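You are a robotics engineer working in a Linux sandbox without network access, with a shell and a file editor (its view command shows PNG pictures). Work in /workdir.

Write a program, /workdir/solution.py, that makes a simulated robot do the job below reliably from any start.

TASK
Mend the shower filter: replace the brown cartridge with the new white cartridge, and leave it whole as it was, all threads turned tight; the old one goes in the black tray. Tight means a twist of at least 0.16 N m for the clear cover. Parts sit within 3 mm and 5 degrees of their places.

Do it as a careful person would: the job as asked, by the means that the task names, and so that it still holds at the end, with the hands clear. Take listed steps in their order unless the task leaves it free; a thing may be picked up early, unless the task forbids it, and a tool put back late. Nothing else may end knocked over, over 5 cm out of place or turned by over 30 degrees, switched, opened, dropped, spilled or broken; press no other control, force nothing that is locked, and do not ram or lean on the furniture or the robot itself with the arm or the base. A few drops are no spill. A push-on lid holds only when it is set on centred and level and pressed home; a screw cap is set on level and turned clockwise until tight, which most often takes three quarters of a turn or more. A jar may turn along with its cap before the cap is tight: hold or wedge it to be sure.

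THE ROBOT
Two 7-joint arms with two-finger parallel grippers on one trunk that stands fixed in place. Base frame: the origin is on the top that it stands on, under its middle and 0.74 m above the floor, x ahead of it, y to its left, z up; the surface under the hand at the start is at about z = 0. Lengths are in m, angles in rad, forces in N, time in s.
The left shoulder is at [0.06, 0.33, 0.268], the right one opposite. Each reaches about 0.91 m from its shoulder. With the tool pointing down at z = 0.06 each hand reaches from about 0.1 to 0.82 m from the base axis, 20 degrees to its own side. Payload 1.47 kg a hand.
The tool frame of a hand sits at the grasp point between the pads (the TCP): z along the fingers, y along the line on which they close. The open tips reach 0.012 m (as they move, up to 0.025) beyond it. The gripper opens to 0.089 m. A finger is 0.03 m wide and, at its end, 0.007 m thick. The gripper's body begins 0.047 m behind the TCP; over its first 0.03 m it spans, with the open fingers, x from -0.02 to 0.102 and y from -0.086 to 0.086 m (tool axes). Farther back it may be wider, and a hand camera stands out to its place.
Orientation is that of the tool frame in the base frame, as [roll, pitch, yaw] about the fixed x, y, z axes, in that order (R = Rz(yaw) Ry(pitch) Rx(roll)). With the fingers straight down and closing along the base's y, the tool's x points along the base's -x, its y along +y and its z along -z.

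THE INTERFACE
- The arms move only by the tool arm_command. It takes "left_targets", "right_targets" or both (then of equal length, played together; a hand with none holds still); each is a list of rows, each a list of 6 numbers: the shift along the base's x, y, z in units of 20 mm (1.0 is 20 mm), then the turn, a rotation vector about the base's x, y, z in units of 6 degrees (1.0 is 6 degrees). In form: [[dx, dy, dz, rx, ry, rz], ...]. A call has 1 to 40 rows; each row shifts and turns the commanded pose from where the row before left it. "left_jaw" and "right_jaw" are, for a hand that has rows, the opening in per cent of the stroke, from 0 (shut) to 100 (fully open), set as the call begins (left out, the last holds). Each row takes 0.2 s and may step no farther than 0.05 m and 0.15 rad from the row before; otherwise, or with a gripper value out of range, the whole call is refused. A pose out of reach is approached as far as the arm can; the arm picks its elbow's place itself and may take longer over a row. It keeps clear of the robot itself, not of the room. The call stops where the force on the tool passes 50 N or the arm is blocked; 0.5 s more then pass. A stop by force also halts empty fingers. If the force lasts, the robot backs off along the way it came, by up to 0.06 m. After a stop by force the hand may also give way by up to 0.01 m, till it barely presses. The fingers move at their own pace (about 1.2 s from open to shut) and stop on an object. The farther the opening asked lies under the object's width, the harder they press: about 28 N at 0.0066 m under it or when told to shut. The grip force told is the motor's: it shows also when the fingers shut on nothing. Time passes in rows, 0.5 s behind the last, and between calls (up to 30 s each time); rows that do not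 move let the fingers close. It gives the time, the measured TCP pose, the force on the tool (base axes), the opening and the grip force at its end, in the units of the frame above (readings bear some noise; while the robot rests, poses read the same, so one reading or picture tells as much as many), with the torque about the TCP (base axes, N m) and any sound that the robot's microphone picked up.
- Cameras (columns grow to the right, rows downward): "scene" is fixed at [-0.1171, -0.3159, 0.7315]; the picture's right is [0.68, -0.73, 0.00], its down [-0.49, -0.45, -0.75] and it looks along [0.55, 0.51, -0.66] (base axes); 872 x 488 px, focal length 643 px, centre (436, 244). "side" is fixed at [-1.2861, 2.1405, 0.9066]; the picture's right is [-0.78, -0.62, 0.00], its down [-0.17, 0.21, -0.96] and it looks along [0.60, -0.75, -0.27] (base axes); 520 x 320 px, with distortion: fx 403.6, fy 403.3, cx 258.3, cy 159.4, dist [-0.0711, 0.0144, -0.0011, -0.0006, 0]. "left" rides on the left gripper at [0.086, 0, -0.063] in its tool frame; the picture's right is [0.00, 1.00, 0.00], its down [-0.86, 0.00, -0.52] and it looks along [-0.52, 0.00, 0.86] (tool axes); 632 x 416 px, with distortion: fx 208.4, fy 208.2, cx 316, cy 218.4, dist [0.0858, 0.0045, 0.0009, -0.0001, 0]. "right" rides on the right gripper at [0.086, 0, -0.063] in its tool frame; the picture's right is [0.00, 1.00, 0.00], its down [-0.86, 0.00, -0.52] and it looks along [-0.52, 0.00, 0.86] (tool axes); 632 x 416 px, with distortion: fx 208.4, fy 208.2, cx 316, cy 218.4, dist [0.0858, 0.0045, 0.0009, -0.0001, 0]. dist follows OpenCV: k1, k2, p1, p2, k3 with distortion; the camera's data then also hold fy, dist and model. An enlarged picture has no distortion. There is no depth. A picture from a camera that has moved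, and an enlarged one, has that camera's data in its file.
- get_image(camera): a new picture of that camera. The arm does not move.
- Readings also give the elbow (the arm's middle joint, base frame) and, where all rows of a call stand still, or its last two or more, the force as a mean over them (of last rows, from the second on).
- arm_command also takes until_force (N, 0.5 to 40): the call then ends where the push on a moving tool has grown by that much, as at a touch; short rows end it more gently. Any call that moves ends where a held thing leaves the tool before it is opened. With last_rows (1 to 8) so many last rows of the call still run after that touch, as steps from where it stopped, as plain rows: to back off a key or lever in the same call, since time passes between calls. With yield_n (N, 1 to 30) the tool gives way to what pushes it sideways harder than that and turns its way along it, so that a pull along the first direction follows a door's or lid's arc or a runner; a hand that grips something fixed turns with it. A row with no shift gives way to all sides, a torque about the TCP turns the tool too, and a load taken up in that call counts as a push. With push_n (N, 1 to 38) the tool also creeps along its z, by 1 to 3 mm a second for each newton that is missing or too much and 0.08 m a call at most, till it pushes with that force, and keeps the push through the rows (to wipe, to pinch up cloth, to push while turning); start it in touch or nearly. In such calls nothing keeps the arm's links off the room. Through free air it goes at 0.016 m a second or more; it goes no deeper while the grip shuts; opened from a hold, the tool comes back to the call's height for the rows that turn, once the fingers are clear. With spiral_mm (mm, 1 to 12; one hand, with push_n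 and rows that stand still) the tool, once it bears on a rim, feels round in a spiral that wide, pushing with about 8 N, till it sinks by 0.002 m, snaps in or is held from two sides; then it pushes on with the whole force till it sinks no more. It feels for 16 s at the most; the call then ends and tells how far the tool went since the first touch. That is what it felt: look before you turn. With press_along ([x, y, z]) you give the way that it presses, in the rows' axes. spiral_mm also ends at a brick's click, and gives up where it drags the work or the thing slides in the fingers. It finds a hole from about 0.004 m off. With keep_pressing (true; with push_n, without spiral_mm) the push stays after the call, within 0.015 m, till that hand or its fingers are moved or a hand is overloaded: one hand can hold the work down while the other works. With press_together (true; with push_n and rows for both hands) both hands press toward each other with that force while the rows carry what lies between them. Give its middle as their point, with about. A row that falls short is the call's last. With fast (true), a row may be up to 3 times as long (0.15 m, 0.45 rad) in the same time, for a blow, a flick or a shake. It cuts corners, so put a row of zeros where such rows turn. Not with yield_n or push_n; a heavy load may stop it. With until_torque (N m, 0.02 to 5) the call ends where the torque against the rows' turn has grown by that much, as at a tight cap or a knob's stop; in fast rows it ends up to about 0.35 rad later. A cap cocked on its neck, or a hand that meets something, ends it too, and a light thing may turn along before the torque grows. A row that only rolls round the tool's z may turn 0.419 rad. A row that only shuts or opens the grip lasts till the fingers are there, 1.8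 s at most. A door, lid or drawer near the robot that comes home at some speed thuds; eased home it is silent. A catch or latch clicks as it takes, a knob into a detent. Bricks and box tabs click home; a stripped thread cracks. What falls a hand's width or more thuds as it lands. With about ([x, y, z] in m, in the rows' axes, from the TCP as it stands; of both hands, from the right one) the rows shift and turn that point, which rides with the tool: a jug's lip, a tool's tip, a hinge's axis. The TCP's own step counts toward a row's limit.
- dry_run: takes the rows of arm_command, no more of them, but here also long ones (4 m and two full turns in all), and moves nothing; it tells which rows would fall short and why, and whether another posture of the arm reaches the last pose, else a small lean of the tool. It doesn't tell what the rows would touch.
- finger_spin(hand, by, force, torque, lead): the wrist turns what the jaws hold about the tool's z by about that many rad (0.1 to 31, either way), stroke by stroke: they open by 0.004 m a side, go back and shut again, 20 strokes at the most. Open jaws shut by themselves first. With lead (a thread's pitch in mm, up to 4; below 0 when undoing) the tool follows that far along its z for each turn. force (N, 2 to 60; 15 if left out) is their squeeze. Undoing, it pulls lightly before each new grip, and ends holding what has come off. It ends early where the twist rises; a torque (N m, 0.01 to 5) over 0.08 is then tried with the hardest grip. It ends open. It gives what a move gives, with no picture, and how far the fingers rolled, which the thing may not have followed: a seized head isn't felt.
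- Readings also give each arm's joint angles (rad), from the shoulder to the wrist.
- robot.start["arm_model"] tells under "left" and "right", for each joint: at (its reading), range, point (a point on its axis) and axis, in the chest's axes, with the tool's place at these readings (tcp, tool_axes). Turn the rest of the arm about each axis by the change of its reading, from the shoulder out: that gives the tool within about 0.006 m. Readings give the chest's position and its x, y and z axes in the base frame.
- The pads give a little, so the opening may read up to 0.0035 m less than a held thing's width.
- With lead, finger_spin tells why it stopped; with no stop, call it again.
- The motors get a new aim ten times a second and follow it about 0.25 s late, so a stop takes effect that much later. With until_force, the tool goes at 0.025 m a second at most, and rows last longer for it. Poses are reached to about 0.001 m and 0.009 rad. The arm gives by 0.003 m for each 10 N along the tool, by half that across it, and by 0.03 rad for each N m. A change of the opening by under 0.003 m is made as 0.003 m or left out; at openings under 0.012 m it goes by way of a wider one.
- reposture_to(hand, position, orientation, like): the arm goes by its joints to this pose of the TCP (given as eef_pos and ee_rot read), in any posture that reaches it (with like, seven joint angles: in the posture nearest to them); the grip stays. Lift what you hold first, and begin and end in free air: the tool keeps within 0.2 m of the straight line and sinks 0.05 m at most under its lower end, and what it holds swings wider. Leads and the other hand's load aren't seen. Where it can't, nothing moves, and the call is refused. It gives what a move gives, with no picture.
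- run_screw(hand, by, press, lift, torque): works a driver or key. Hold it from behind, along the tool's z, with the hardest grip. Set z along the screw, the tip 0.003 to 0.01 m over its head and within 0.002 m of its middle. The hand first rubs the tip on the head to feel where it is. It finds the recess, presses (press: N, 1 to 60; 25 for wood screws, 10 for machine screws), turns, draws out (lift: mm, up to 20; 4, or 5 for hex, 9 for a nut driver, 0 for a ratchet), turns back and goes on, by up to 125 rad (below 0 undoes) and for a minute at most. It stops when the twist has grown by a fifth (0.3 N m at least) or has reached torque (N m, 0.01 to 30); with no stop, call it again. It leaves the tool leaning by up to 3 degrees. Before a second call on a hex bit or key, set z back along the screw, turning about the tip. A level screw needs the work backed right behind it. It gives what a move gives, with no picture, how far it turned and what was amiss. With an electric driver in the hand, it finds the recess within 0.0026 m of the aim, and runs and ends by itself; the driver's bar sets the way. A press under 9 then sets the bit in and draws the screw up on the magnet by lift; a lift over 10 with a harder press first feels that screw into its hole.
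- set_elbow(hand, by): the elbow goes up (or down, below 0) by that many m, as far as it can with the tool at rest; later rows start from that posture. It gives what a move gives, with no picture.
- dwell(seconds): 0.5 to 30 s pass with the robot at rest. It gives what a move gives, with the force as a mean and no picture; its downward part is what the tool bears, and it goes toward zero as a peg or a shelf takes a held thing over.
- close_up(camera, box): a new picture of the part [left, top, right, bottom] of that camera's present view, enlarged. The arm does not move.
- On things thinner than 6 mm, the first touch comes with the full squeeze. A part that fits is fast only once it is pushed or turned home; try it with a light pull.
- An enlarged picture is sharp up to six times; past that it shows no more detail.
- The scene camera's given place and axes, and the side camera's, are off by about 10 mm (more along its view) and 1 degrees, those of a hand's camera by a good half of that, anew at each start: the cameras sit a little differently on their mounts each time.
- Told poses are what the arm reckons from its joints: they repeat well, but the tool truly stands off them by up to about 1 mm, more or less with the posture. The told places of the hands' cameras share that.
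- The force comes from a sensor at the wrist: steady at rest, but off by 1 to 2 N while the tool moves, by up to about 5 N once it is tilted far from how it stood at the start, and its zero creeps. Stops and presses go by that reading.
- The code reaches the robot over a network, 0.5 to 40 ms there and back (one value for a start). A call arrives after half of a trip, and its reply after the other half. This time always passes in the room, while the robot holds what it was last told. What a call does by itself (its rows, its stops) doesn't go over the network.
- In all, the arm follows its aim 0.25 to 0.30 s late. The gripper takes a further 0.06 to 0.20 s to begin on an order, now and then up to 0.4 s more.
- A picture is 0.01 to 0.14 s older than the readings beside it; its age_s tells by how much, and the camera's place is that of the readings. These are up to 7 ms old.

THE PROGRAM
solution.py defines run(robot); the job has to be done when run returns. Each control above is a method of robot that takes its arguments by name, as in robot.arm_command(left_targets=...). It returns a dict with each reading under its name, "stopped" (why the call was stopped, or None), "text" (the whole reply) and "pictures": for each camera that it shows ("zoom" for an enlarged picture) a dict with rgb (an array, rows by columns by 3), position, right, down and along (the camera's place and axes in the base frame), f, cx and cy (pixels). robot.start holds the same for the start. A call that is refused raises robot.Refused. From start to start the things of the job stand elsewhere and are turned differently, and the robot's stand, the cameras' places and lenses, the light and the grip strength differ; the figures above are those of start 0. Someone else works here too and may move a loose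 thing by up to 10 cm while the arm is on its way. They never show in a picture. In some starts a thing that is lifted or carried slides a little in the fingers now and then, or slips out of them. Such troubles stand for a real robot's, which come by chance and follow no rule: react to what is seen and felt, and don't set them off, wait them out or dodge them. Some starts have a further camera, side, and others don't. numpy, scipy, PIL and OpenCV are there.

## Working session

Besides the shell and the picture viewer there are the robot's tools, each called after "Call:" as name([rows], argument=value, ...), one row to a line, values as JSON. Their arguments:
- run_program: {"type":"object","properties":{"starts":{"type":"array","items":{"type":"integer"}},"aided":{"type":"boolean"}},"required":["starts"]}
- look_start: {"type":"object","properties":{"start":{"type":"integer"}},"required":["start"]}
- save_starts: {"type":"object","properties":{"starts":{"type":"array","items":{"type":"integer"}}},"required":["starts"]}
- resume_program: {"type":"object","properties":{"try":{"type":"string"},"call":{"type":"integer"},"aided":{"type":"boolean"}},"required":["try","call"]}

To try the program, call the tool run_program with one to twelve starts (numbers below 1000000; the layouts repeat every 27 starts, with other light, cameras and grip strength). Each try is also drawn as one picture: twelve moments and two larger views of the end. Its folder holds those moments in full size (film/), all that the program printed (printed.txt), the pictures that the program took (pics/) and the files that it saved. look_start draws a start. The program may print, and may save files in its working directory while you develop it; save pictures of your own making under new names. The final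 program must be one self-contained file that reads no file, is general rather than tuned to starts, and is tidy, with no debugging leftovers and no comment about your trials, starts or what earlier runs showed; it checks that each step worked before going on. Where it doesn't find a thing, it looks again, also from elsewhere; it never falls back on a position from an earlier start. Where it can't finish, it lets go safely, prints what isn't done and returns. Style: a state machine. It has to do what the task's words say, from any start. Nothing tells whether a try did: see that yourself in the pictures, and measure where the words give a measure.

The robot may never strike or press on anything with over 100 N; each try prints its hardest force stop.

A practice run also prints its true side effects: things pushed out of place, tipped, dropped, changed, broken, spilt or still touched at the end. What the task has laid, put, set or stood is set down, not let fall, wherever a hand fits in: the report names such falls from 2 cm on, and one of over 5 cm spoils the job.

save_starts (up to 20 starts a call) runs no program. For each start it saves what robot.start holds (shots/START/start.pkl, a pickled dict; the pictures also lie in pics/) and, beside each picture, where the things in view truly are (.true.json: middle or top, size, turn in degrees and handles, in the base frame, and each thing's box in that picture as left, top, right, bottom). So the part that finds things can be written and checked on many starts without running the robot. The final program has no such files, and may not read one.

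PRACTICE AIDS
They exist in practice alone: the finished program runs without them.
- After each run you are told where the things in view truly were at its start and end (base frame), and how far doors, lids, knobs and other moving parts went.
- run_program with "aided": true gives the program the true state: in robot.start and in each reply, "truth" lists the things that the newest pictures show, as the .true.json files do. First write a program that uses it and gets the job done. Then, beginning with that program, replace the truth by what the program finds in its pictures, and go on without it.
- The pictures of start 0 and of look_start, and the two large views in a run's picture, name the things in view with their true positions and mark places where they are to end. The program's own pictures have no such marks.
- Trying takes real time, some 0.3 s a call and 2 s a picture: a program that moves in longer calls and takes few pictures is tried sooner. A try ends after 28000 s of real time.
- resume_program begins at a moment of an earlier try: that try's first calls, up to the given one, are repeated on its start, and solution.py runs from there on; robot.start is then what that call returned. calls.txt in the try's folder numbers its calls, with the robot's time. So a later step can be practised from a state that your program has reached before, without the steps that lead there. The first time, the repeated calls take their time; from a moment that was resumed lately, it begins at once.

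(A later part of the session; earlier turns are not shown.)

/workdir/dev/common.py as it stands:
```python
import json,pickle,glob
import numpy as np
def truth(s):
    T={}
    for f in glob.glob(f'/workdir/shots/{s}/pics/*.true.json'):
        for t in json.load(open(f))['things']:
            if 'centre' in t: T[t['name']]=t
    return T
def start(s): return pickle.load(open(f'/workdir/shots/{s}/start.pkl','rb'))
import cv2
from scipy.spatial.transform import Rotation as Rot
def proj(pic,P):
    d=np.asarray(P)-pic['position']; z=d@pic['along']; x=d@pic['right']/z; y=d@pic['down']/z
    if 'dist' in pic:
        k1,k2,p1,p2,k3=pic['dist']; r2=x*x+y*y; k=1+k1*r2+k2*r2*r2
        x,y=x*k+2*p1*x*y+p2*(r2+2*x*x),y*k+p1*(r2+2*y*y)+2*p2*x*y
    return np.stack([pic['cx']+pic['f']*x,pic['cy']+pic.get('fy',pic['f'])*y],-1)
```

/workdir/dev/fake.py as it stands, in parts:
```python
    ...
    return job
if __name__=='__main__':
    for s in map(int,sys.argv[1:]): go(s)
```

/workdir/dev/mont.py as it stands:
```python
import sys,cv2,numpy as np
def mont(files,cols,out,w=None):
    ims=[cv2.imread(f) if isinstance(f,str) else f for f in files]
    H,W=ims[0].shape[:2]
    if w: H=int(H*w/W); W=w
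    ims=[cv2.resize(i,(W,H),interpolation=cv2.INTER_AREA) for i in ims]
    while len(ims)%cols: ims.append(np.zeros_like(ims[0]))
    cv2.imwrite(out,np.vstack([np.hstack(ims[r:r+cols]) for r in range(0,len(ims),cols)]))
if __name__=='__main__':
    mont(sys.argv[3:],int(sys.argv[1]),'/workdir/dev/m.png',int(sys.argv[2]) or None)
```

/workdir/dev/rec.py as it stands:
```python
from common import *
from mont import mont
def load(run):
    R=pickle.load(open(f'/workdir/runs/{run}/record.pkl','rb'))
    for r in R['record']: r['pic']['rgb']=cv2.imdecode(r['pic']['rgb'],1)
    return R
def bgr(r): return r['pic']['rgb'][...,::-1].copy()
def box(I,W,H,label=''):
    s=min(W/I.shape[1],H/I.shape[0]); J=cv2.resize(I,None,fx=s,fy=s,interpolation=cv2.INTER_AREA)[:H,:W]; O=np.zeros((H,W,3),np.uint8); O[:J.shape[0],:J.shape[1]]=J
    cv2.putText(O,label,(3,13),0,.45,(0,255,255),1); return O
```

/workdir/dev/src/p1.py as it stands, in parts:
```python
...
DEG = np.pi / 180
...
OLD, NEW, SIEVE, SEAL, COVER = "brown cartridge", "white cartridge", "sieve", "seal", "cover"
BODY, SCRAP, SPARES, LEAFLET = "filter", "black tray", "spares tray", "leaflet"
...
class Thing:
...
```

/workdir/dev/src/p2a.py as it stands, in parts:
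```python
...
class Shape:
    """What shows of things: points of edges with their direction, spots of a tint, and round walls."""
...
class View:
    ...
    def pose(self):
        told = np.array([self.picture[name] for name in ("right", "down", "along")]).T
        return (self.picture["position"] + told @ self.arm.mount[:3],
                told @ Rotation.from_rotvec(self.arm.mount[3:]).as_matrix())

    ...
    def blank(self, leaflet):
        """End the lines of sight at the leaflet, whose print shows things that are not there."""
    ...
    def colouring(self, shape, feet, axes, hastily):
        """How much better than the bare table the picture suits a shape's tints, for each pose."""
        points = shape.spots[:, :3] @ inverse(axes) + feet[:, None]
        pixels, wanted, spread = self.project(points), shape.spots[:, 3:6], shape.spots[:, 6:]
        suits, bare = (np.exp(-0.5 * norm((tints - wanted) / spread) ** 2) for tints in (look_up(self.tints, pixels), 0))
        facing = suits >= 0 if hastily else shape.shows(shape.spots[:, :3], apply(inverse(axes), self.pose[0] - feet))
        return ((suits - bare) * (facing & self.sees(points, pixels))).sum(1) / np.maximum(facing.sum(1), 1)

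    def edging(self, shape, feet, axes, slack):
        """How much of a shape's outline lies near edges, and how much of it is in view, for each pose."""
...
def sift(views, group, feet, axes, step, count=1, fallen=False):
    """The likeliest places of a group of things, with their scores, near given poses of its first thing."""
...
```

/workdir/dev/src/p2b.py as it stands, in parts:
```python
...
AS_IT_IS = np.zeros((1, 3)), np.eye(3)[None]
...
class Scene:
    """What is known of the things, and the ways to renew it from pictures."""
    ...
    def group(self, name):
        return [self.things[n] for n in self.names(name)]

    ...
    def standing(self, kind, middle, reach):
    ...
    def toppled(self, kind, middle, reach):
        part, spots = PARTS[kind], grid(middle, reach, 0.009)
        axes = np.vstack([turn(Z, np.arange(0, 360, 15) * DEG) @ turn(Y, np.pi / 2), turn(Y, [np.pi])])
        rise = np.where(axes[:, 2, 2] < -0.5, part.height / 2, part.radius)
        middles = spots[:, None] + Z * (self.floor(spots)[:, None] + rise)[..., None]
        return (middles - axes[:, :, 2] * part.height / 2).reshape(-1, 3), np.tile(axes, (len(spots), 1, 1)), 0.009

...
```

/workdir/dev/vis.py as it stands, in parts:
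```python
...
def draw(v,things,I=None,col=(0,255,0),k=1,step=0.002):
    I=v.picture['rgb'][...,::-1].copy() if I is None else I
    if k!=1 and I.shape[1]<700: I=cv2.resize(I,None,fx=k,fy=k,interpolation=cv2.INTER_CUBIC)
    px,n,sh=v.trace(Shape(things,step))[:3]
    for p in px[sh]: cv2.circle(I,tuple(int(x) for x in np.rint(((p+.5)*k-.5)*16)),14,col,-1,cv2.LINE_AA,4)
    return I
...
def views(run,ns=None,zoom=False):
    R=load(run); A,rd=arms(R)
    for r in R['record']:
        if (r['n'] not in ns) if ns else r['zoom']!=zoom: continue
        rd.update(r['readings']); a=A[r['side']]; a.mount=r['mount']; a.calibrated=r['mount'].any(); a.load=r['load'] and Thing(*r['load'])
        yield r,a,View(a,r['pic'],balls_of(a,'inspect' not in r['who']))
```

```bash
cd /workdir/dev && cat src/p1.py
```

```text
"""Replace the cartridge of a shower filter with a two-armed robot.

The filter is a stack: body, cartridge (push fit), sieve (loose), seal (push
fit) and a screwed cover.  One hand, the worker, handles the parts from above;
the other, the helper, holds the filter down while the push fits are pulled.
Things are found by matching their outlines in the hand cameras' pictures.
The job itself is the state machine in class Job.
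"""
from collections import Counter
from contextlib import suppress
from dataclasses import dataclass, field
from enum import Enum, auto
from functools import cached_property
from itertools import product

import cv2
import numpy as np
from scipy.spatial.transform import Rotation

X, Y, Z = np.eye(3)
DEG = np.pi / 180


class Stuck(Exception):
    """A step cannot be carried out."""


class NoWay(Stuck):
    """An arm has no clear posture or path for a move."""


class Lost(Stuck):
    """A thing is not where it was last known to be."""

    def __init__(self, thing, how):
        super().__init__(f"the {thing.kind} {how}")
        self.thing = thing


# ---------------------------------------------------------------- geometry

def turn(axis, angle):
    """Rotation matrices about a unit axis, one for each angle."""
    cross = np.cross(np.eye(3), axis)
    angle = np.asarray(angle, float)[..., None, None]
    return np.eye(3) + np.sin(angle) * cross + (1 - np.cos(angle)) * (cross @ cross)


def apply(rotation, vector):
    return (rotation @ np.asarray(vector)[..., None])[..., 0]


def inverse(rotation):
    return np.swapaxes(rotation, -1, -2)


def dot(a, b):
    return np.einsum("...i,...i", a, b)


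def norm(vector):
    return np.sqrt(dot(vector, vector))


def unit(vector):
    return vector / np.maximum(norm(vector), 1e-12)[..., None]


def wrap(angle):
    return (angle + np.pi) % (2 * np.pi) - np.pi


def bearing(vector):
    return np.arctan2(vector[1], vector[0])


def at_height(point, z):
    return np.array([point[0], point[1], z])


def hand_axes(heading, lean=0.0):
    """Tool axes with the fingers down, leaning toward where the camera looks."""
    return turn(Z, heading) @ turn(Y, -lean) @ np.diag([-1.0, 1.0, -1.0])


def tip_reach(opening):
    """How far the finger tips stand beyond the TCP; they swing on 55 mm links."""
    return np.sqrt(0.055 ** 2 - ((opening - 0.017) / 2) ** 2) - 0.0296


# ------------------------------------------------------------------ things

@dataclass(frozen=True)
class Part:
    radius: float
    height: float
    seat: float        # height of its underside in the whole filter
    mouth: float       # height at which it meets the part that takes it
    grip_at: float     # height of the finger tips over its underside
    grip_width: float


OLD, NEW, SIEVE, SEAL, COVER = "brown cartridge", "white cartridge", "sieve", "seal", "cover"
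BODY, SCRAP, SPARES, LEAFLET = "filter", "black tray", "spares tray", "leaflet"
PARTS = {
    OLD: Part(0.020, 0.097, 0.012, 0.047, 0.076, 0.0115),
    NEW: Part(0.020, 0.097, 0.012, 0.047, 0.046, 0.040),
    SIEVE: Part(0.020, 0.010, 0.082, 0.109, 0.0015, 0.040),
    SEAL: Part(0.0135, 0.010, 0.092, 0.109, 0.0015, 0.027),
    COVER: Part(0.029, 0.085, 0.035, 0.109, 0.042, 0.058),
}
TRAYS = {SCRAP: (0.065, 0.080, 0.022), SPARES: (0.105, 0.1125, 0.016)}  # half sides, height
TRAY_FLOOR, TRAY_WALL = 0.005, 0.008
DRUM = 0.070  # height of a cartridge without its stem
SHEET_HALF, SHEET_FOOT, SHEET_TOP = 0.21, np.array([0, -0.0965, 0.002]), np.array([0, 0.045, 0.265])


@dataclass
class Thing:
    kind: str
    foot: np.ndarray  # the middle of its underside
    axes: np.ndarray = field(default_factory=lambda: np.eye(3))

    @property
    def middle(self):
        return self.foot + self.axes[:, 2] * (PARTS[self.kind].height / 2 if self.kind in PARTS else 0)

    @property
    def tilt(self):
        return np.arccos(np.clip(self.axes[2, 2], -1, 1))

    @property
    def fallen(self):
        return self.tilt > 25 * DEG

    @property
    def bottom(self):
        """The height of this part's lowest point."""
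        part = PARTS[self.kind]
        return self.middle[2] - part.height / 2 * abs(np.cos(self.tilt)) - part.radius * np.sin(self.tilt)

    @property
    def grip_width(self):
        return 2 * PARTS[self.kind].radius if self.fallen else PARTS[self.kind].grip_width

    def axis_at(self, z):
        return self.foot + self.axes[:, 2] * (z - self.foot[2]) / self.axes[2, 2]

    def moved(self, shift, rotation=np.eye(3), about=0.0):
        return Thing(self.kind, rotation @ (self.foot - about) + about + shift, rotation @ self.axes)

    def covers(self, points):
        """Whether points lie over this tray."""
        return (np.abs((points - self.foot) @ self.axes)[..., :2] < TRAYS[self.kind][:2]).all(-1)

    def corners(self):
        """Points round what the thing stands on."""
        a, b = TRAYS.get(self.kind, (SHEET_HALF, -SHEET_FOOT[1]) if self.kind == LEAFLET else (0.02, 0.02))[:2]
        return [self.foot + self.axes @ (x, y, 0) for x, y in product((-a, a), (-b, b))]

    def solids(self):
        """Boxes (three half sizes) and cylinders (two), with middle and axes."""
        square = np.eye(3)
        if self.kind in PARTS:
            part = PARTS[self.kind]
            return [((part.radius, part.height / 2), Z * part.height / 2, square)]
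        if self.kind == BODY:
            return [((0.029, 0.0235), Z * 0.0235, square), ((0.049, 0.013, 0.016), Z * 0.016, square)]
        if self.kind in TRAYS:
            a, b, h = TRAYS[self.kind]
            w = TRAY_WALL / 2
            return ([((a, b, TRAY_FLOOR), np.zeros(3), square)]
                    + [((w, b, h), X * s * (a - w), square) for s in (-1, 1)]
                    + [((a, w, h), Y * s * (b - w), square) for s in (-1, 1)])
        slope = SHEET_TOP - SHEET_FOOT
        return [((SHEET_HALF, norm(slope) / 2, 0.006), SHEET_FOOT + slope / 2,
                 turn(X, np.arctan2(slope[2], slope[1]))),
                ((SHEET_HALF, 0.05, 0.15), Y * 0.045, square)]

    def distance(self, points):
        """Signed distance of points from the thing's surface."""
        local = (points - self.foot) @ self.axes
        nearest = np.inf
        for half, middle, axes in self.solids():
            p = np.abs((local - middle) @ axes)
            if len(half) == 2:
                p = np.stack([norm(p[..., :2]), p[..., 2]], -1)
            out = p - half
            nearest = np.minimum(nearest, norm(np.maximum(out, 0)) + np.minimum(out.max(-1), 0))
        return nearest


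# -------------------------------------------------------------------- arms

STROKE = 0.0888
GIVE = 0.0003  # m per N along the tool
# Balls that cover the right arm with all joints at zero: link, x, y, z from the shoulder, radius.
LINK_BALLS = np.array([
    (0, 0, 0, -.22, .06), (0, 0, 0, -.16, .055), (0, 0, 0, -.11, .055),
    (1, 0, .02, -.07, .06), (1, 0, .075, -.04, .055), (1, 0, .07, 0, .06),
    (2, 0, -.01, 0, .065), (2, 0, 0, .07, .06), (2, 0, 0, .13, .06),
    (3, 0, 0, .18, .06), (3, .03, .03, .24, .055), (3, .0525, .025, .293, .055),
    (3, .0525, -.03, .293, .055), (4, .0525, -.07, .293, .058), (4, .015, -.08, .35, .05),
    (4, -.025, -.07, .41, .055), (4, -.025, -.01, .41, .055), (4, -.025, 0, .46, .05),
    (5, -.025, 0, .51, .05), (5, -.025, -.05, .57, .045), (5, -.025, -.062, .6355, .048),
    (6, -.025, -.02, .6355, .047), (6, -.025, .028, .6355, .047), (6, -.065, .018, .6355, .047),
    (6, -.101, 0, .625, .043), (6, -.101, 0, .668, .042)])
# Balls that cover the gripper's body, the box on its back and the camera, in tool axes.
HAND_BALLS = np.array([
    (0, 0, -.172, .044), (0, .012, -.13, .038), (0, -.012, -.13, .038),
    (0, .022, -.095, .033), (0, -.022, -.095, .033),
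    (0, .03, -.066, .025), (0, 0, -.066, .025), (0, -.03, -.066, .025),
    (-.042, .007, -.093, .018), (-.042, -.007, -.093, .018), (-.042, 0, -.11, .02),
    (.06, 0, -.11, .013), (.094, 0, -.083, .021)])
MAST_BALLS = np.array([(.01, 0, .03, .06)] + [(.02 - .27 * z, 0, z, .04) for z in np.arange(.08, .7, .05)])


class Arm:
    """Kinematics, readings and plain moves of one arm."""

    def __init__(self, robot, side, readings):
        self.robot, self.side, self.readings = robot, side, readings
        model = robot.start["arm_model"][side]
        chest = np.array(robot.start["chest position"])
        self.limits = np.array(model["range"])
        self.pivots, self.spindles = np.array(model["point"]) + chest, unit(np.array(model["axis"]))
        frames = self.frames(-np.array(model["at"]))
        self.pivots = np.array([r @ p + t for (r, t), p in zip(frames, self.pivots)])
        self.spindles = np.round([r @ a for (r, _), a in zip(frames, self.spindles)])
        rotation, shift = frames[7]
        self.zero_tcp = rotation @ (model["tcp"] + chest) + shift
        self.zero_axes = np.round(rotation @ np.array(model["tool_axes"]).T)
        self.shoulder = self.pivots[0]
        self.sense = self.spindles[0, 2]  # the arms are mirror images
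        self.outward = np.sign(self.shoulder[1])
        self.load = None          # the held part, as a Thing in tool axes
        self.mount = np.zeros(6)  # correction of the camera's told place and axes
        self.calibrated = False

    # Kinematics, each for any array of postures.

    def frames(self, q):
        rotation, shift = turn(Z, 0 * q[..., 0]), 0 * q[..., :3]
        frames = [(rotation, shift)]
        for i, (pivot, spindle) in enumerate(zip(self.pivots, self.spindles)):
            step = turn(spindle, q[..., i])
            shift = shift + apply(rotation, pivot - step @ pivot)
            rotation = rotation @ step
            frames.append((rotation, shift))
        return frames

    def pose_at(self, q):
        rotation, shift = self.frames(q)[7]
        return rotation @ self.zero_tcp + shift, rotation @ self.zero_axes

    def postures(self, tcp, axes, roll):
        """The four postures that give a tool pose with the last joint at roll; NaN for none."""
        upper, fore = self.pivots[3] - self.shoulder, self.pivots[5] - self.pivots[3]
        wrist = axes @ self.zero_axes.T @ turn(Z, -self.sense * roll)
        span = tcp - wrist @ (self.zero_tcp - self.pivots[5]) - self.shoulder
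        with np.errstate(invalid="ignore", divide="ignore"):
            bend = np.arccos((norm(span) ** 2 - upper @ upper - fore @ fore) / (2 * norm(upper) * norm(fore)))
            q4 = bend + np.arctan2(upper[0], upper[2]) - np.arctan2(fore[0], fore[2])
            chord, line, hinge = unit(upper + turn(Y, q4) @ fore), unit(span), wrist[..., 1]
            slant = q4 - np.arctan2(chord[..., 0], chord[..., 2])
            along = (hinge * line).sum(-1)
            across = hinge - along[..., None] * line
            cosine = (-along / np.tan(slant) / norm(across))[..., None]
            sine = np.sqrt(1 - cosine ** 2)
        flat = np.stack([chord, np.cross(Y, chord), np.broadcast_to(Y, chord.shape)], -2)
        found = []
        for elbow, flip in product((-1, 1), repeat=2):
            normal = cosine * unit(across) + elbow * sine * np.cross(line, unit(across))
            ball = np.stack([line, normal, np.cross(line, normal)], -1) @ flat
            rest = inverse(ball @ turn(Y, q4)) @ wrist
            found.append(np.stack([
                self.sense * np.arctan2(flip * ball[..., 1, 2], flip * ball[..., 0, 2]),
                flip * np.arccos(np.clip(ball[..., 2, 2], -1, 1)),
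                self.sense * np.arctan2(flip * ball[..., 2, 1], -flip * ball[..., 2, 0]),
                q4,
                self.sense * np.arctan2(-rest[..., 0, 1], rest[..., 1, 1]),
                np.arctan2(-rest[..., 2, 0], rest[..., 2, 2]),
                np.broadcast_to(wrap(roll), q4.shape)], -1))
        return np.array(found)

    def easy_roll(self, tcp, axes):
        """The last joint's angle that turns the wrist toward the shoulder."""
        back = apply(self.zero_axes @ inverse(axes), self.shoulder - tcp)
        return -self.sense * np.arctan2(back[..., 1], back[..., 0])

    def balls(self, q, opening=None):
        """Middles, radii and links of the balls round the arm; fingers and load are link 8."""
        opening = self.opening if opening is None else opening
        tip, half = tip_reach(opening), opening / 2
        knuckles = [(0, s * (half + out), z, radius) for s in (-1, 1) for out, z, radius in
                    ((0.034, 2 * tip - 0.092, 0.013), (0.012, tip - 0.05, 0.016))]
        fingers = [(x, s * (half + 0.004), tip - back, 0.007) for s, x, back in
                   product((-1, 1), (-0.009, 0.009), (0.007, 0.025))]
        if self.load:
            part = PARTS[self.load.kind]
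            end = min(part.radius, part.height / 2)
            fingers += [(*(self.load.foot + self.load.axes[:, 2] * h), part.radius)
                        for h in np.linspace(end, part.height - end, 3)]
        hand = np.vstack([HAND_BALLS, knuckles, fingers])
        middles = np.vstack([LINK_BALLS[:, 1:4] * (1, -self.outward, 1) + self.shoulder,
                             hand[:, :3] @ self.zero_axes.T + self.zero_tcp])
        links = np.r_[LINK_BALLS[:, 0], [7] * (len(hand) - len(fingers)), [8] * len(fingers)]
        placed = [middles[np.minimum(links, 7) == i] @ inverse(rotation) + shift[..., None, :]
                  for i, (rotation, shift) in enumerate(self.frames(q))]
        return np.concatenate(placed, -2), np.r_[LINK_BALLS[:, 4], hand[:, 3]], links

    # Readings.

    def read(self, name):
        return np.array(self.readings[f"{self.side}_{name}"], float)

    tcp = property(lambda self: self.read("eef_pos"))
    axes = property(lambda self: Rotation.from_euler("xyz", self.read("ee_rot")).as_matrix())
    heading = property(lambda self: np.arctan2(-self.axes[0, 1], self.axes[1, 1]))
    joints = property(lambda self: self.read("joint angles"))
    opening = property(lambda self: float(self.read("grip_width")))
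    push = property(lambda self: self.read("force")[2])
    twist = property(lambda self: self.read("moment")[2])

    def carried(self):
        """The held part in base axes."""
        return Thing(self.load.kind, self.tcp + self.axes @ self.load.foot, self.axes @ self.load.axes)

    def take(self, thing):
        self.load = Thing(thing.kind, (thing.foot - self.tcp) @ self.axes, self.axes.T @ thing.axes)

    # Moves.

    def call(self, control, **arguments):
        reply = getattr(self.robot, control)(**arguments)
        self.readings.update(reply)
        if self.load and "left the tool" in (reply["stopped"] or ""):
            self.readings.update(self.robot.dwell(seconds=1.5))
        if self.load and self.opening < 0.005:
            lost, self.load = self.carried(), None
            raise Lost(lost, "slipped from the fingers")
        return reply

    def rows(self, steps, **options):
        """Play steps (shift in m, turn in rad); tell whether they ran to their end."""
        options[f"{self.side}_targets"] = (np.array(steps) / np.repeat([0.02, 6 * DEG], 3)).tolist()
        return not self.call("arm_command", **options)["stopped"]

    def rest(self, rows=2, **options):
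        self.rows(np.zeros((rows, 6)), **options)

    def jaw(self, opening):
        self.rest(1, **{f"{self.side}_jaw": float(np.clip(100 * opening / STROKE, 0, 100))})

    def spread(self, opening):
        if abs(opening - self.opening) > 0.003:
            self.jaw(opening)

    def grip(self, width, name):
        self.jaw(0.0)
        if not -0.0045 < width - self.opening < (0.012 if name == SEAL else 0.0045):
            raise Stuck(f"the {self.side} hand has no proper grip on the {name}")

    def glide(self, tcp, axes=None, pace=0.02, **options):
        """Move in a straight line, by pace in each row."""
        swing = np.zeros(3) if axes is None else Rotation.from_matrix(axes @ self.axes.T).as_rotvec()
        count = int(np.clip(np.ceil(max(norm(tcp - self.tcp) / pace, norm(swing) / 0.12)), 1, 40))
        return self.rows([np.r_[tcp - self.tcp, swing] / count] * count, **options)

    def rise(self, by, pace=0.02):
        self.glide(self.tcp + Z * by, pace=pace)

    def settle(self, tcp, axes, within=0.002):
        """Reach a pose in free air."""
        for _ in range(3):
            if norm((tcp - self.tcp) * (1, 1, 0.3)) < within and np.abs(axes - self.axes).max() < 0.01:
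                break
            self.glide(tcp, axes, pace=0.01)

    def feel(self, tcp, force=4.0, axes=None, pace=0.004):
        """Move until the pose is reached or something holds the tool; tell which."""
        for _ in range(4):
            before = self.tcp
            if self.glide(tcp, axes, pace, until_force=force):
                return norm(tcp - self.tcp) < 0.003 + GIVE * force
            if norm(self.tcp - before) < 0.001:
                break
        return False

    def spin(self, angle, pace=0.4, **options):
        """Turn the upright tool counterclockwise as seen from above."""
        count = max(1, int(np.ceil(abs(angle) / pace)))
        return self.rows([np.r_[0, 0, 0, Z * angle / count]] * count, **options)

    def bear(self, height, force):
        """Push straight down to a height or a force, in steps that undo the arm's sideways give."""
        start, axes, sunk = self.tcp, self.axes, 0.0
        for _ in range(40):
            before = self.tcp[2]
            if before < height + 0.0005 or self.push > force:
                break
            self.glide(at_height(start, max(before - min(sunk, 0.002), height) - 0.0015), axes, pace=0.002)
            sunk = before - self.tcp[2]

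    def ease(self):
        """Take back the downward push that the arm's give has stored."""
        start, axes = self.tcp, self.axes
        for _ in range(8):
            if self.push < 4:
                break
            self.glide(at_height(start, self.tcp[2] + GIVE * min(1.2 * self.push, 10)), axes)


# ---------------------------------------------------------------- planning

@dataclass
class Plan:
    cost: float
    option: int
    poses: list
    postures: np.ndarray


class Planner:
    """Chooses postures and joint paths that keep the arms off the things and each other."""

    def __init__(self, arms, things):
        self.arms, self.things = arms, things
        self.random = np.random.default_rng(0)

    def other(self, arm):
        return next(a for a in self.arms if a is not arm)

    def clearance(self, arm, q, opening=None, touching=(), other_q=None):
        """The narrowest gap for each posture; the gripper may meet the things in touching."""
        middles, radii, links = arm.balls(q, opening)
        gaps = middles[..., 2] - radii
        if touching:
            gaps[..., links == 8] = 1.0
        if LEAFLET not in self.things:  # the tallest thing may stand anywhere
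            gaps[..., links >= 4] -= SHEET_TOP[2]
        for name, thing in self.things.items():
            points = middles
            if touching and thing.kind in TRAYS:  # fingers may go down to a tray's floor
                points = middles.copy()
                points[..., links == 8, 2] = np.maximum(points[..., links == 8, 2], radii[links == 8] + 0.016)
            gap = thing.distance(points) - radii
            if name in touching:
                gap[..., links >= 7] = 1.0
            gaps = np.minimum(gaps, gap)
        least = gaps[..., links >= 2].min(-1)

        def between(mine, theirs, their_radii):
            a = middles[..., mine, :]
            square = (a * a).sum(-1)[..., None] + (theirs * theirs).sum(-1)[..., None, :] - 2 * a @ inverse(theirs)
            return (np.sqrt(np.abs(square)) - radii[mine, None] - their_radii).min((-1, -2))

        other = self.other(arm)
        theirs, their_radii, _ = other.balls(other.joints if other_q is None else other_q)
        trunk = links <= 2
        return np.min([least, between(links >= 2, theirs, their_radii) - 0.008,
                       between(links >= 2, MAST_BALLS[:, :3], MAST_BALLS[:, 3]) - 0.008,
                       between(links >= 6, middles[..., trunk, :], radii[trunk])], 0)

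    def plans(self, arm, options, rolls=np.arange(-180, 180, 30) * DEG, bias=0.0, gap=0.003, **context):
        """Clear postures, best first, for options that each are a short run of tool poses."""
        tcp = np.array([[pose[0] for pose in option] for option in options])
        axes = np.array([[pose[1] for pose in option] for option in options])
        roll = arm.easy_roll(tcp[:, :1], axes[:, :1]) + np.array(rolls)[:, None, None]
        q = arm.postures(tcp, axes, roll)
        first, twin = q[..., :1, :], q[[1, 0, 3, 2]]
        q = np.where((norm(twin - first) < norm(q - first))[..., None], twin, q).reshape(-1, tcp.shape[1], 7)
        option = np.arange(len(q)) % len(options)
        slack = np.minimum(q - arm.limits[:, 0], arm.limits[:, 1] - q).min((1, 2))
        change = np.ptp(q, axis=1).max(-1)
        keep = (slack > 0.08) & (change < 1.0) & (q[..., 3].min(1) > 0.7) & (q[..., 5].min(1) > 0.15)
        q, option, slack, change = q[keep], option[keep], slack[keep], change[keep]
        if not len(q):
            return []
        gaps = self.clearance(arm, q, **context).min(1)
        rotation, shift = arm.frames(q[:, -1])[3]
        elbow = (rotation @ arm.pivots[3] + shift)[:, 2]
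        cost = (0.06 / np.clip(gaps, 0.001, 0.04) + 0.1 / np.minimum(slack, 0.5) + change - 4 * elbow
                + 0.5 * np.abs(q[:, 0, 2]) + 0.8 * np.abs(q[:, 0, 4]) + 0.15 * norm(q[:, 0] - arm.joints)
                + np.broadcast_to(bias, len(options))[option])
        return [Plan(cost[i], option[i], options[option[i]], q[i]) for i in np.argsort(cost) if gaps[i] > gap]

    def raised(self, arm, q, by):
        """The posture near q with the tool that much higher, or q if there is none."""
        tcp, axes = arm.pose_at(q)
        near = arm.postures(tcp + Z * by, axes, q[6] + np.linspace(-0.3, 0.3, 13)).reshape(-1, 7)
        near = near[((near > arm.limits[:, 0] + 0.05) & (near < arm.limits[:, 1] - 0.05)).all(1)]
        return near[np.argmin(norm(near - q))] if len(near) else q

    def route(self, arm, goal):
        """Postures that lead to the goal by clear straight lines of the joints, or None."""
        start = arm.joints
        ends = np.array([start, goal])
        end_gaps, end_tcps = self.clearance(arm, ends), arm.pose_at(ends)[0]

        def clear(stops):
            q = np.vstack([np.linspace(a, b, 3 + int(norm(b - a) / 0.06)) for a, b in zip([start] + stops, stops)])
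            wanted = (end_gaps - 0.003 + 0.1 * norm(arm.pose_at(q)[0][:, None] - end_tcps)).min(1)
            return (self.clearance(arm, q) > np.minimum(wanted, 0.022)).all()

        lifts = [[]] + [[self.raised(arm, q, by) for q in which] for by in (0.05, 0.11, 0.2)
                        for which in ([start], [goal], [start, goal])]
        for stops in lifts:
            if clear(stops + [goal]):
                return stops + [goal]
        first, last = self.raised(arm, start, 0.11), self.raised(arm, goal, 0.11)
        for spread in np.linspace(0.1, 1.0, 150):
            via = (first + last) / 2 + self.random.normal(0, spread, 7)
            via = np.clip(via, arm.limits[:, 0] + 0.1, arm.limits[:, 1] - 0.1)
            for stops in ([via, goal], [first, via, last, goal]):
                if clear(stops):
                    return stops
        return None

    def travel(self, arm, plans):
        """Take the arm to the first posture of the best plan that it can get to."""
        for plan in plans[:8]:
            stops = self.route(arm, plan.postures[0])
            try:
                if stops and all(self.swing(arm, q) for q in stops):
                    return plan
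            except arm.robot.Refused:
                continue
        raise NoWay(f"the {arm.side} arm has no clear way")

    def swing(self, arm, goal):
        """Follow a straight line of the joints, in pieces so short that the robot keeps to it."""
        line = arm.pose_at(np.linspace(arm.joints, goal, 12))[0]
        bulge = norm(line - np.linspace(line[0], line[-1], 12)).max()
        if bulge > 0.12 or line[:, 2].min() < line[[0, -1], 2].min() - 0.03:
            return self.swing(arm, (arm.joints + goal) / 2) and self.swing(arm, goal)
        tcp, axes = arm.pose_at(goal)
        if np.abs(goal - arm.joints).max() > 0.01:
            arm.call("reposture_to", hand=arm.side, position=tcp.tolist(), like=goal.tolist(),
                     orientation=Rotation.from_matrix(axes).as_euler("xyz").tolist())
        return norm(arm.tcp - tcp) < 0.01 and np.abs(goal - arm.joints).max() < 0.5
```

```bash
cd /workdir/dev && grep -n -E "^(STATE|INJ|[a-z]+:)" ../runs/026_start20/log.txt | cut -c1-140 | head -70
```

```text
1:STATE survey None left cpu 0
23:STATE calibrate cover left cpu 14
40:STATE loosen cover left cpu 17
73:STATE unscrew cover left cpu 18
105:INJECTED drop cover unscrew/lift/rise/glide [0.4105 0.11   0.1151]
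107:unscrew: the cover slipped from the fingers
108:STATE recover cover left cpu 18
110:STATE search cover left cpu 18
163:STATE loosen cover left cpu 26
207:loosen: the filter turns along with its cover
208:STATE recover cover left cpu 27
211:STATE loosen cover left cpu 27
252:STATE unscrew cover left cpu 28
282:STATE park cover left cpu 28
304:STATE pull seal left cpu 32
329:STATE park seal left cpu 34
336:INJECTED drop seal park/set_down/feel/glide [ 0.4964 -0.0649  0.1501]
338:park: the seal slipped from the fingers
339:STATE recover seal left cpu 36
342:STATE search seal left cpu 36
382:STATE pick seal left cpu 39
383:pick: the left arm has no clear way
384:STATE recover seal left cpu 39
385:STATE pick seal left cpu 39
386:pick: the left arm has no clear way
387:STATE recover seal left cpu 39
388:STATE pick seal left cpu 39
389:pick: the left arm has no clear way
390:STATE recover seal left cpu 39
391:STATE pick seal left cpu 39
392:pick: the left arm has no clear way
393:STATE recover seal left cpu 39
394:STATE pick seal left cpu 39
395:pick: the left arm has no clear way
396:STATE recover seal left cpu 39
397:STATE pick seal left cpu 39
398:pick: the left arm has no clear way
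399:STATE finish seal left cpu 40
```

```bash
cd /workdir/dev && sed -n 1,22p ../runs/026_start20/log.txt | grep -E "discover" | cut -c1-300; sed -n 329,383p ../runs/026_start20/log.txt | sed 's/  */ /g; s/ q \[[^]]*\]//' | grep -v close_up | cut -c1-150; ls ../runs/026_start20; cat l2.py
```

```text
  #11 discover/find/sight/look close_up
  #12 discover/find/sight/look close_up
      V discover None leafl e[2.2 2.6] yaw 1 black e[ 1.4 -4.9] yaw -0 spare e[ 2.8 -4.7] yaw -0 filte e[-0.3  3.9] yaw 1 white e[-1.9  2.9 -0.5] tilt 0/0
STATE park seal left cpu 34
 #244 park/travel/swing l t 360.3 [ 0.4868 -0.046 0.1774] F [-0.4 -0.6 -0.2] Mz -0.01 w 0.0269 26.4 
 T red seal [0.485, -0.043, 0.154] -120.0 0
 #245 park/review/look get_image
 V inspect fit 0.88 0.88 seal e[ 0.1 -0.3 0.4] tilt 0/0 load [-0.0002 0.0001 0.0282] [-0.1026 -0.0032 -0.9947]
 #247 park/set_down/settle/glide l t 361.9 [ 0.4979 -0.0676 0.1781] F [-0.7 -0.6 0. ] Mz -0.02 w 0.0269 25.9 
INJECTED drop seal park/set_down/feel/glide [ 0.4964 -0.0649 0.1501]
 #250 park/set_down/feel/glide l t 372.3 [ 0.4985 -0.0677 0.0415] F [-0.4 -0.3 0.2] Mz -0.01 w 0.0 20.1 
park: the seal slipped from the fingers
STATE recover seal left cpu 36
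 #251 recover/back_off/jaw/rest l t 373.4 [ 0.4985 -0.0677 0.0415] F [-0.3 -0.5 0.1] Mz -0.02 w 0.0181 0.1 
 #252 recover/back_off/rise/glide l t 376.8 [ 0.4981 -0.068 0.1741] F [-0.1 -1.1 0.1] Mz -0.02 w 0.0181 0.0 
STATE search seal left cpu 36
 #253 search/look_from/travel/swing l t 377.8 [ 0.4974 -0.0647 0.219 ] F [ 0. -0.2 -0.4] Mz 0.0 w 0.0181 0.0 
 #254 search/spread/jaw/rest l t 379.6 [ 0.4975 -0.0649 0.2193] F [-0.4 -0.3 0.1] Mz 0.01 w 0.0888 0.0 
 T red seal [0.476, -0.095, 0.014] -96.0 90
 #255 search/seek/review/look get_image
 V sift 8281 0.84 0.82 0.38 seal e[-1.4 0.6 -9. ] tilt 0/90
 V sight fit 0.26 seal e[-1.8 0.8 -9. ] tilt 0/90 
 V sight fit 0.25 seal e[-1.9 0.5 -9. ] tilt 0/90 
 V sight fit 0.27 seal e[-91. 193. -9.] tilt 0/90 
 V sift 8281 0.91 0.88 0.43 seal e[ -9.7 -0.2 -10.2] tilt 10/90
 V sight fit 0.38 seal e[-7. -2.5 -3.6] tilt 14/90 
 V sight fit 0.41 seal e[-7. -2.4 -3.6] tilt 15/90 
 V sight fit 0.26 seal e[ -2. 1. -10.8] tilt 12/90 
 V sight fit 0.70 seal e[126.9 184.3 -5.5] tilt 50/90 
 V sight fit 0.73 seal e[126.7 182.7 -3.6] tilt 50/90 
 V sift 7 0.39 0.24 0.23 seal e[-56.8 207.1 78.7] tilt 17/90
 V sight fit 0.36 seal e[-56.4 207.1 78.9] tilt 18/90 
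 V sight fit 0.34 seal e[-57. 208. 79.] tilt 20/90 
 V sight fit 0.38 seal e[-58.6 206.6 84.7] tilt 21/90 
 V sight fit 0.40 seal e[-57.6 205.3 84.6] tilt 17/90 
 V sight fit 0.13 seal e[-55.1 209.4 108.7] tilt 29/90 
 V sift 100000 0.70 0.69 0.58 seal e[-65.3 201.6 11.9] tilt 130/90
 V sight fit 0.50 seal e[-63.1 200.9 13. ] tilt 136/90 
 V sight fit 0.49 seal e[-63.7 201. 9.5] tilt 135/90 
 V sight fit 0.51 seal e[-69.1 212.7 1.6] tilt 132/90 
 V sight fit 0.50 seal e[-69.2 212.4 0.7] tilt 134/90 
 V sight fit 0.36 seal e[-72.8 203.3 4.8] tilt 124/90 
 V sight fit 0.38 seal e[-74.6 207.2 9.2] tilt 128/90 
STATE pick seal left cpu 39
pick: the left arm has no clear way
calls.txt
film
film.png
log.txt
pics
printed.txt
record.pkl
solution.py
from rec import *
import sys
R=load(sys.argv[1]); N={r['n']:r for r in R['record']}
mont([box(bgr(N[int(i)]),632,416,str(i)) for i in sys.argv[2:]],min(3,len(sys.argv)-2),'m.png')
```

```bash
cd /workdir/dev && python3 - <<'E'
from rec import *
R=load('026_start20')
print([(r['n'],r['zoom']) for r in R['record'] if 254<r['n']<275])
r=[r for r in R['record'] if r['n']==255][0]
print({k:v[0].round(3) for k,v in r['things'].items()})
E
python3 l2.py 026_start20 255 256 261
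```

```text
[(255, False), (256, True), (257, True), (258, True), (259, True), (260, True), (261, True), (262, True), (263, True), (264, True), (265, True), (266, True), (267, True)]
{'leaflet': array([0.589, 0.229, 0.   ]), 'black tray': array([ 0.298, -0.067,  0.   ]), 'spares tray': array([0.319, 0.347, 0.   ]), 'filter': array([0.417, 0.115, 0.   ]), 'brown cartridge': array([0.417, 0.115, 0.012]), 'sieve': array([0.417, 0.115, 0.082]), 'white cartridge': array([0.286, 0.309, 0.005]), 'cover': array([0.301, 0.154, 0.   ]), 'seal': array([ 0.497, -0.065,  0.013])}
```

View /workdir/dev/m.png

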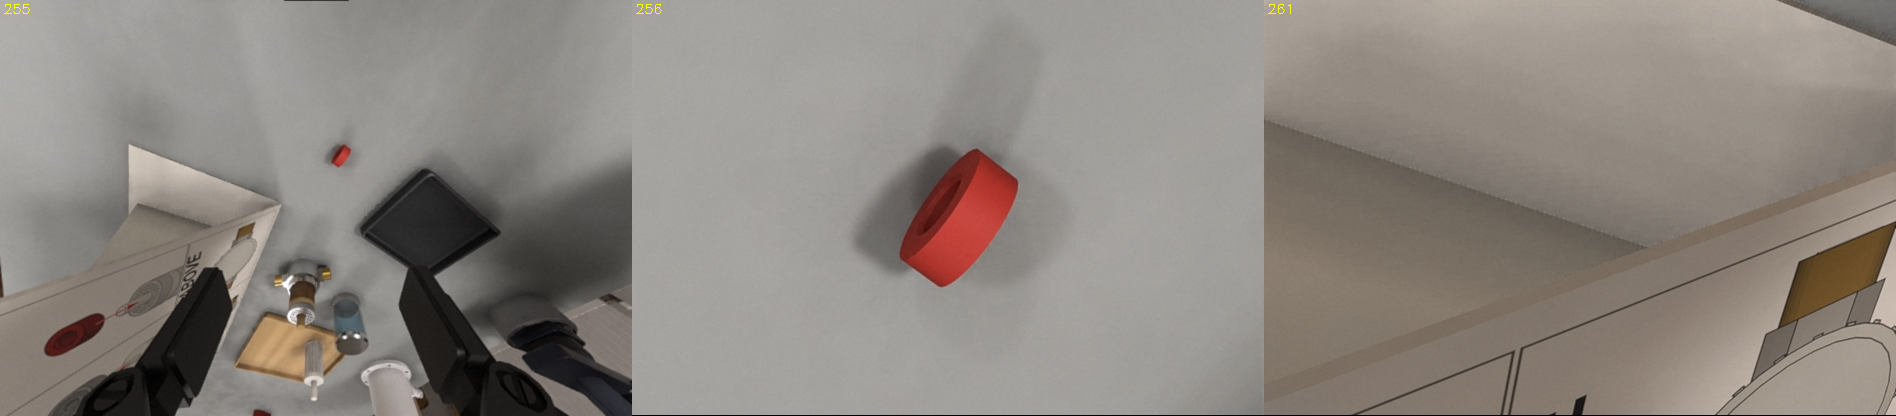

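```bash
cd /workdir/dev && cat > sk.py <<'E'
from vis import *
def scene_of(r,a):
    S=Scene([a]); S.things.update({k:Thing(k,*v) for k,v in r['things'].items()}); S.stack+=r['stack']; return S
if __name__=='__main__':
    run=sys.argv[1]; name={'seal':SEAL,'cover':COVER,'sieve':SIEVE,'old':OLD,'new':NEW}[sys.argv[2]]
    out=[]
    for r,a,v in views(run,[int(x) for x in sys.argv[3:]]):
        S=scene_of(r,a); v.blank(S.things[LEAFLET]); print(r['n'],r['truth'][name]['centre'],r['truth'][name]['tilt'],v.pose[0])
        I=cv2.resize(v.picture['rgb'][...,::-1].copy(),None,fx=2,fy=2,interpolation=cv2.INTER_CUBIC)
        up=S.standing(name,v.pose[0],0.27)
        for (pool,f),col in zip([(up,False),(up,True),(S.toppled(name,v.pose[0],.27),True)],[(0,255,0),(255,0,0),(0,255,255)]):
            for sc,g in sift([v],S.group(name),*pool,count=3,fallen=f):
                print('  %.2f'%sc,g[0].middle,'%.0f'%(g[0].tilt/DEG),v.edging(Shape(g,0.008),*AS_IT_IS,0.005),v.colouring(Shape(g,0.008),*AS_IT_IS,False))
                draw(v,g,I,col,2,0.004)
        out.append(I)
    cv2.imwrite('m.png',np.hstack(out))
E
python3 sk.py 026_start20 seal 255
```

```text
255 [0.476, -0.095, 0.014] 90 [ 0.5413 -0.1393  0.2832]
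  0.84 [ 0.4746 -0.0944  0.005 ] 0 (array([0.6676]), array([1.])) [0.3852]
  0.82 [ 0.4753 -0.0943  0.005 ] 0 (array([0.6289]), array([1.])) [0.4105]
  0.38 [0.381  0.1016 0.005 ] 0 (array([0.473]), array([1.])) [0.004]
  0.91 [ 0.4663 -0.0952  0.0038] 10 (array([0.519]), array([1.])) [0.5993]
  0.88 [ 0.4741 -0.0934  0.0008] 12 (array([0.6549]), array([1.])) [0.5126]
  0.43 [0.6026 0.0923 0.0098] 33 (array([0.5792]), array([1.])) [0.0051]
  1.52 [ 0.4693 -0.0935 -0.0026] 80 (array([0.6223]), array([1.])) [0.8795]
  1.49 [ 0.4705 -0.0952  0.0016] 103 (array([0.5996]), array([1.])) [0.8143]
  1.41 [ 0.4741 -0.0958  0.0156] 81 (array([0.5673]), array([1.])) [0.7881]
```

View /workdir/dev/m.png

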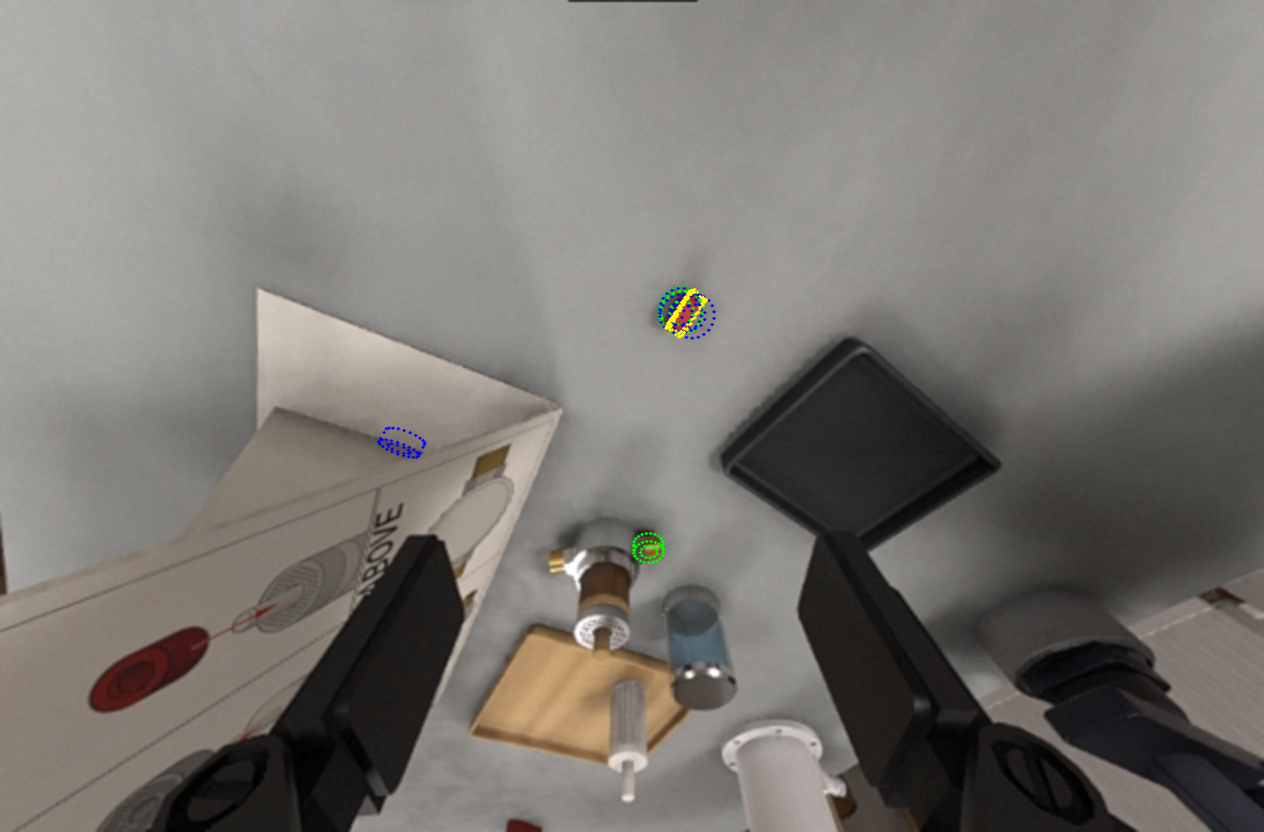

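```bash
cd /workdir/dev && grep -n -E "^(STATE|INJ|[a-z]+:)|T clear|T black|REFUSED" ../runs/026_start23/log.txt | cut -c1-170 | head -50; grep -E "seek/review/look get_image" ../runs/026_start23/log.txt | awk '{printf "%s ",$1}'
```

```text
1:STATE survey None left cpu 0
32:STATE calibrate cover right cpu 20
58:STATE loosen cover right cpu 23
98:STATE unscrew cover right cpu 24
132:STATE park cover right cpu 24
135:park: the cover slipped from the fingers
136:STATE recover cover right cpu 26
138:STATE search cover right cpu 26
145:      T clear cover [0.394, 0.073, 0.029] 170.0 90
613:search: the cover is nowhere to be seen
614:STATE recover cover right cpu 140
615:STATE search cover right cpu 140
682:STATE pick cover right cpu 153
699:STATE park cover right cpu 154
700:INJECTED drop cover park/travel/swing [0.4009 0.1148 0.1806]
702:park: the cover slipped from the fingers
703:STATE recover cover right cpu 156
705:STATE search cover right cpu 156
711:      T clear cover [0.33, 0.231, 0.029] -8.0 90
712:      T black tray [0.49, 0.324, 0.011] 58.0 0
754:  REFUSED reposture_to it found no way there; nothing moved [1.3003009970651715, 0.2864488423464051, -0.0003589424789229635, 1.4997559619054415, 9.271988831204761e-05
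755:  REFUSED reposture_to it found no way there; nothing moved [1.3003009970651707, 0.2864488423464051, -0.0003589424789219812, 1.4997559619054415, 9.271988831174418e-05
1025:search: the cover is nowhere to be seen
1026:STATE finish cover right cpu 242
#106 #117 #132 #147 #163 #176 #187 #199 #214 #227 #235 #242 #256 #271 #279 #284 #297 #305 #319 #356 #367 #373 #385 #399 #412 #420 #432 #443 #448 #453 #465 #469 #480 
```

```bash
cd /workdir/dev && sed -n 132,160p ../runs/026_start23/log.txt | sed 's/  */ /g; s/ q \[[^]]*\]//' | grep -v close_up | cut -c1-150;  sed -n 699,740p ../runs/026_start23/log.txt | sed 's/  */ /g; s/ q \[[^]]*\]//' | grep -v close_up | cut -c1-150; python3 l2.py 026_start23 106 117 132 356 367 373
```

```text
STATE park cover right cpu 24
 #100 park/travel/swing r t 148.2 [0.4068 0.1374 0.21 ] F [ 0.1 -0.2 -0.5] Mz 0.01 w 0.0236 1.3 {'stopped': 'ght hanld thing left the tool; the comm',
 #101 park/travel/swing r t 150.2 [0.4066 0.1377 0.21 ] F [ 0.2 -0.1 -0.4] Mz 0.01 w 0.0 21.7 
park: the cover slipped from the fingers
STATE recover cover right cpu 26
 #102 recover/back_off/jaw/rest r t 151.6 [0.4066 0.1377 0.21 ] F [ 0.1 -0.3 -0.6] Mz 0.01 w 0.018 0.0 
STATE search cover right cpu 26
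 #103 search/look_from/travel/swing r t 152.7 [0.4068 0.138 0.2609] F [ 1.1 0. -0.3] Mz 0.01 w 0.018 0.0 
 #104 search/look_from/travel/swing r t 153.5 [0.4065 0.1377 0.2896] F [0. 0. 0.] Mz 0.02 w 0.018 0.2 
 #105 search/spread/jaw/rest r t 155.3 [0.4067 0.1376 0.2901] F [ 0. 0. -0.5] Mz 0.01 w 0.0888 0.0 
 T shower filter body [0.504, 0.096, 0.024] 93.0 0
 T steel sieve [0.503, 0.096, 0.087] 93.0 0
 T red seal [0.504, 0.096, 0.097] 93.0 0
 T clear cover [0.394, 0.073, 0.029] 170.0 90
 T brown cartridge [0.504, 0.096, 0.061] 93.0 0
 #106 search/seek/review/look get_image
 V sift 8281 0.26 0.18 0.18 cover e[ 36.9 235.6 18.5] tilt 0/90
 V sight fit 0.17 cover e[ 38.1 236.8 18.5] tilt 0/90 
 V sift 8281 0.36 0.36 0.34 cover e[ 50. -39.1 1.5] tilt 16/90
 V sight fit 0.19 cover e[ 51.8 -40.5 -1.1] tilt 18/90 
 V sight fit 0.25 cover e[ 33.4 231.9 26.6] tilt 7/90 
 V sight fit 0.22 cover e[-63.3 0.4 24.9] tilt 20/90 
 V sift 26 -0.02 -0.03 -0.04 cover e[104.9 28. 127.7] tilt 27/90
 V sift 100000 0.90 0.81 0.60 cover e[82.6 20.3 36.2] tilt 156/90
STATE park cover right cpu 154
INJECTED drop cover park/travel/swing [0.4009 0.1148 0.1806]
 #349 park/travel/swing r t 411.9 [0.3915 0.0638 0.3912] F [-0.2 0. 0.1] Mz -0.04 w 0.0 22.9 {'unlike': array([-0.28, -0.43, -0.09, 0.04, 0.45, -0.39,
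park: the cover slipped from the fingers
STATE recover cover right cpu 156
 #350 recover/back_off/jaw/rest r t 413.0 [0.3916 0.0637 0.391 ] F [0. 0.3 0.1] Mz -0.03 w 0.018 0.0 
STATE search cover right cpu 156
 #351 look_from/travel/swing/swing r t 417.0 [0.0622 0.1544 0.8683] F [-1.3 0.2 -0.5] Mz -0.23 w 0.018 0.1 
 #352 look_from/travel/swing/swing r t 418.8 [-0.1707 -0.2587 1.1269] F [-0.8 -0.7 -3.2] Mz -0.1 w 0.018 0.0 
 #353 look_from/travel/swing/swing r t 421.3 [0.1397 0.2602 0.8073] F [-1. 0. 0.3] Mz -0.17 w 0.018 0.1 
 #354 look_from/travel/swing/swing r t 423.7 [0.4208 0.2089 0.2901] F [ 0.2 -0.2 -0.6] Mz 0.02 w 0.018 0.0 
 #355 search/spread/jaw/rest r t 425.5 [0.4202 0.2096 0.2898] F [ 0.1 0. -0.6] Mz 0.02 w 0.0888 0.1 
 T clear cover [0.33, 0.231, 0.029] -8.0 90
 T black tray [0.49, 0.324, 0.011] 58.0 0
 #356 search/seek/review/look get_image
 V sift 8281 0.35 0.29 0.24 cover e[ 170. -135.8 13.5] tilt 0/90
 V sight fit 0.22 cover e[171.2 14.6 18.5] tilt 0/90 
 V sight fit 0.19 cover e[186.7 42.2 18.5] tilt 0/90 
 V sift 8281 0.43 0.40 0.35 cover e[171.7 13.6 23.5] tilt 12/90
 V sight fit 0.35 cover e[169.3 14.4 27.7] tilt 14/90 
 V sift 26 0.17 0.14 0.10 cover e[ 176.4 -136.1 55.3] tilt 2/90
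 V sift 100000 0.81 0.64 0.50 cover e[ 167. -124.5 39.9] tilt 170/90
 V sight fit 0.26 cover e[ 169.8 -122.4 37.8] tilt 171/90 
 V sight fit 0.42 cover e[ 165.8 -137.1 15.9] tilt 174/90 
 V sight fit 0.66 cover e[ 169.7 -141.3 15. ] tilt 169/90 
 V sift 93025 0.58 0.57 0.53 cover e[128.7 83.7 16.2] tilt 73/90
 V sight fit 0.36 cover e[127.3 82.5 20.5] tilt 73/90 
 V sight fit 0.36 cover e[127.3 82.5 20.5] tilt 73/90 
 V sight fit 0.37 cover e[187. 44.5 19.2] tilt 73/90 
 V sight fit 0.38 cover e[186.9 44.4 19.6] tilt 73/90 
 V sight fit 0.30 cover e[-139.5 80.3 -0.3] tilt 97/90 
 #365 search/look_from/travel/swing r t 433.3 [0.176 0.1953 0.4598] F [ 0.4 -0.4 -0.3] Mz 0.02 w 0.0888 0.0 
 #366 search/look_from/travel/swing r t 435.1 [ 0.2101 -0.0001 0.2899] F [ 0.4 0.3 -0.2] Mz 0.02 w 0.0888 0.1 
 #367 search/seek/review/look get_image
```

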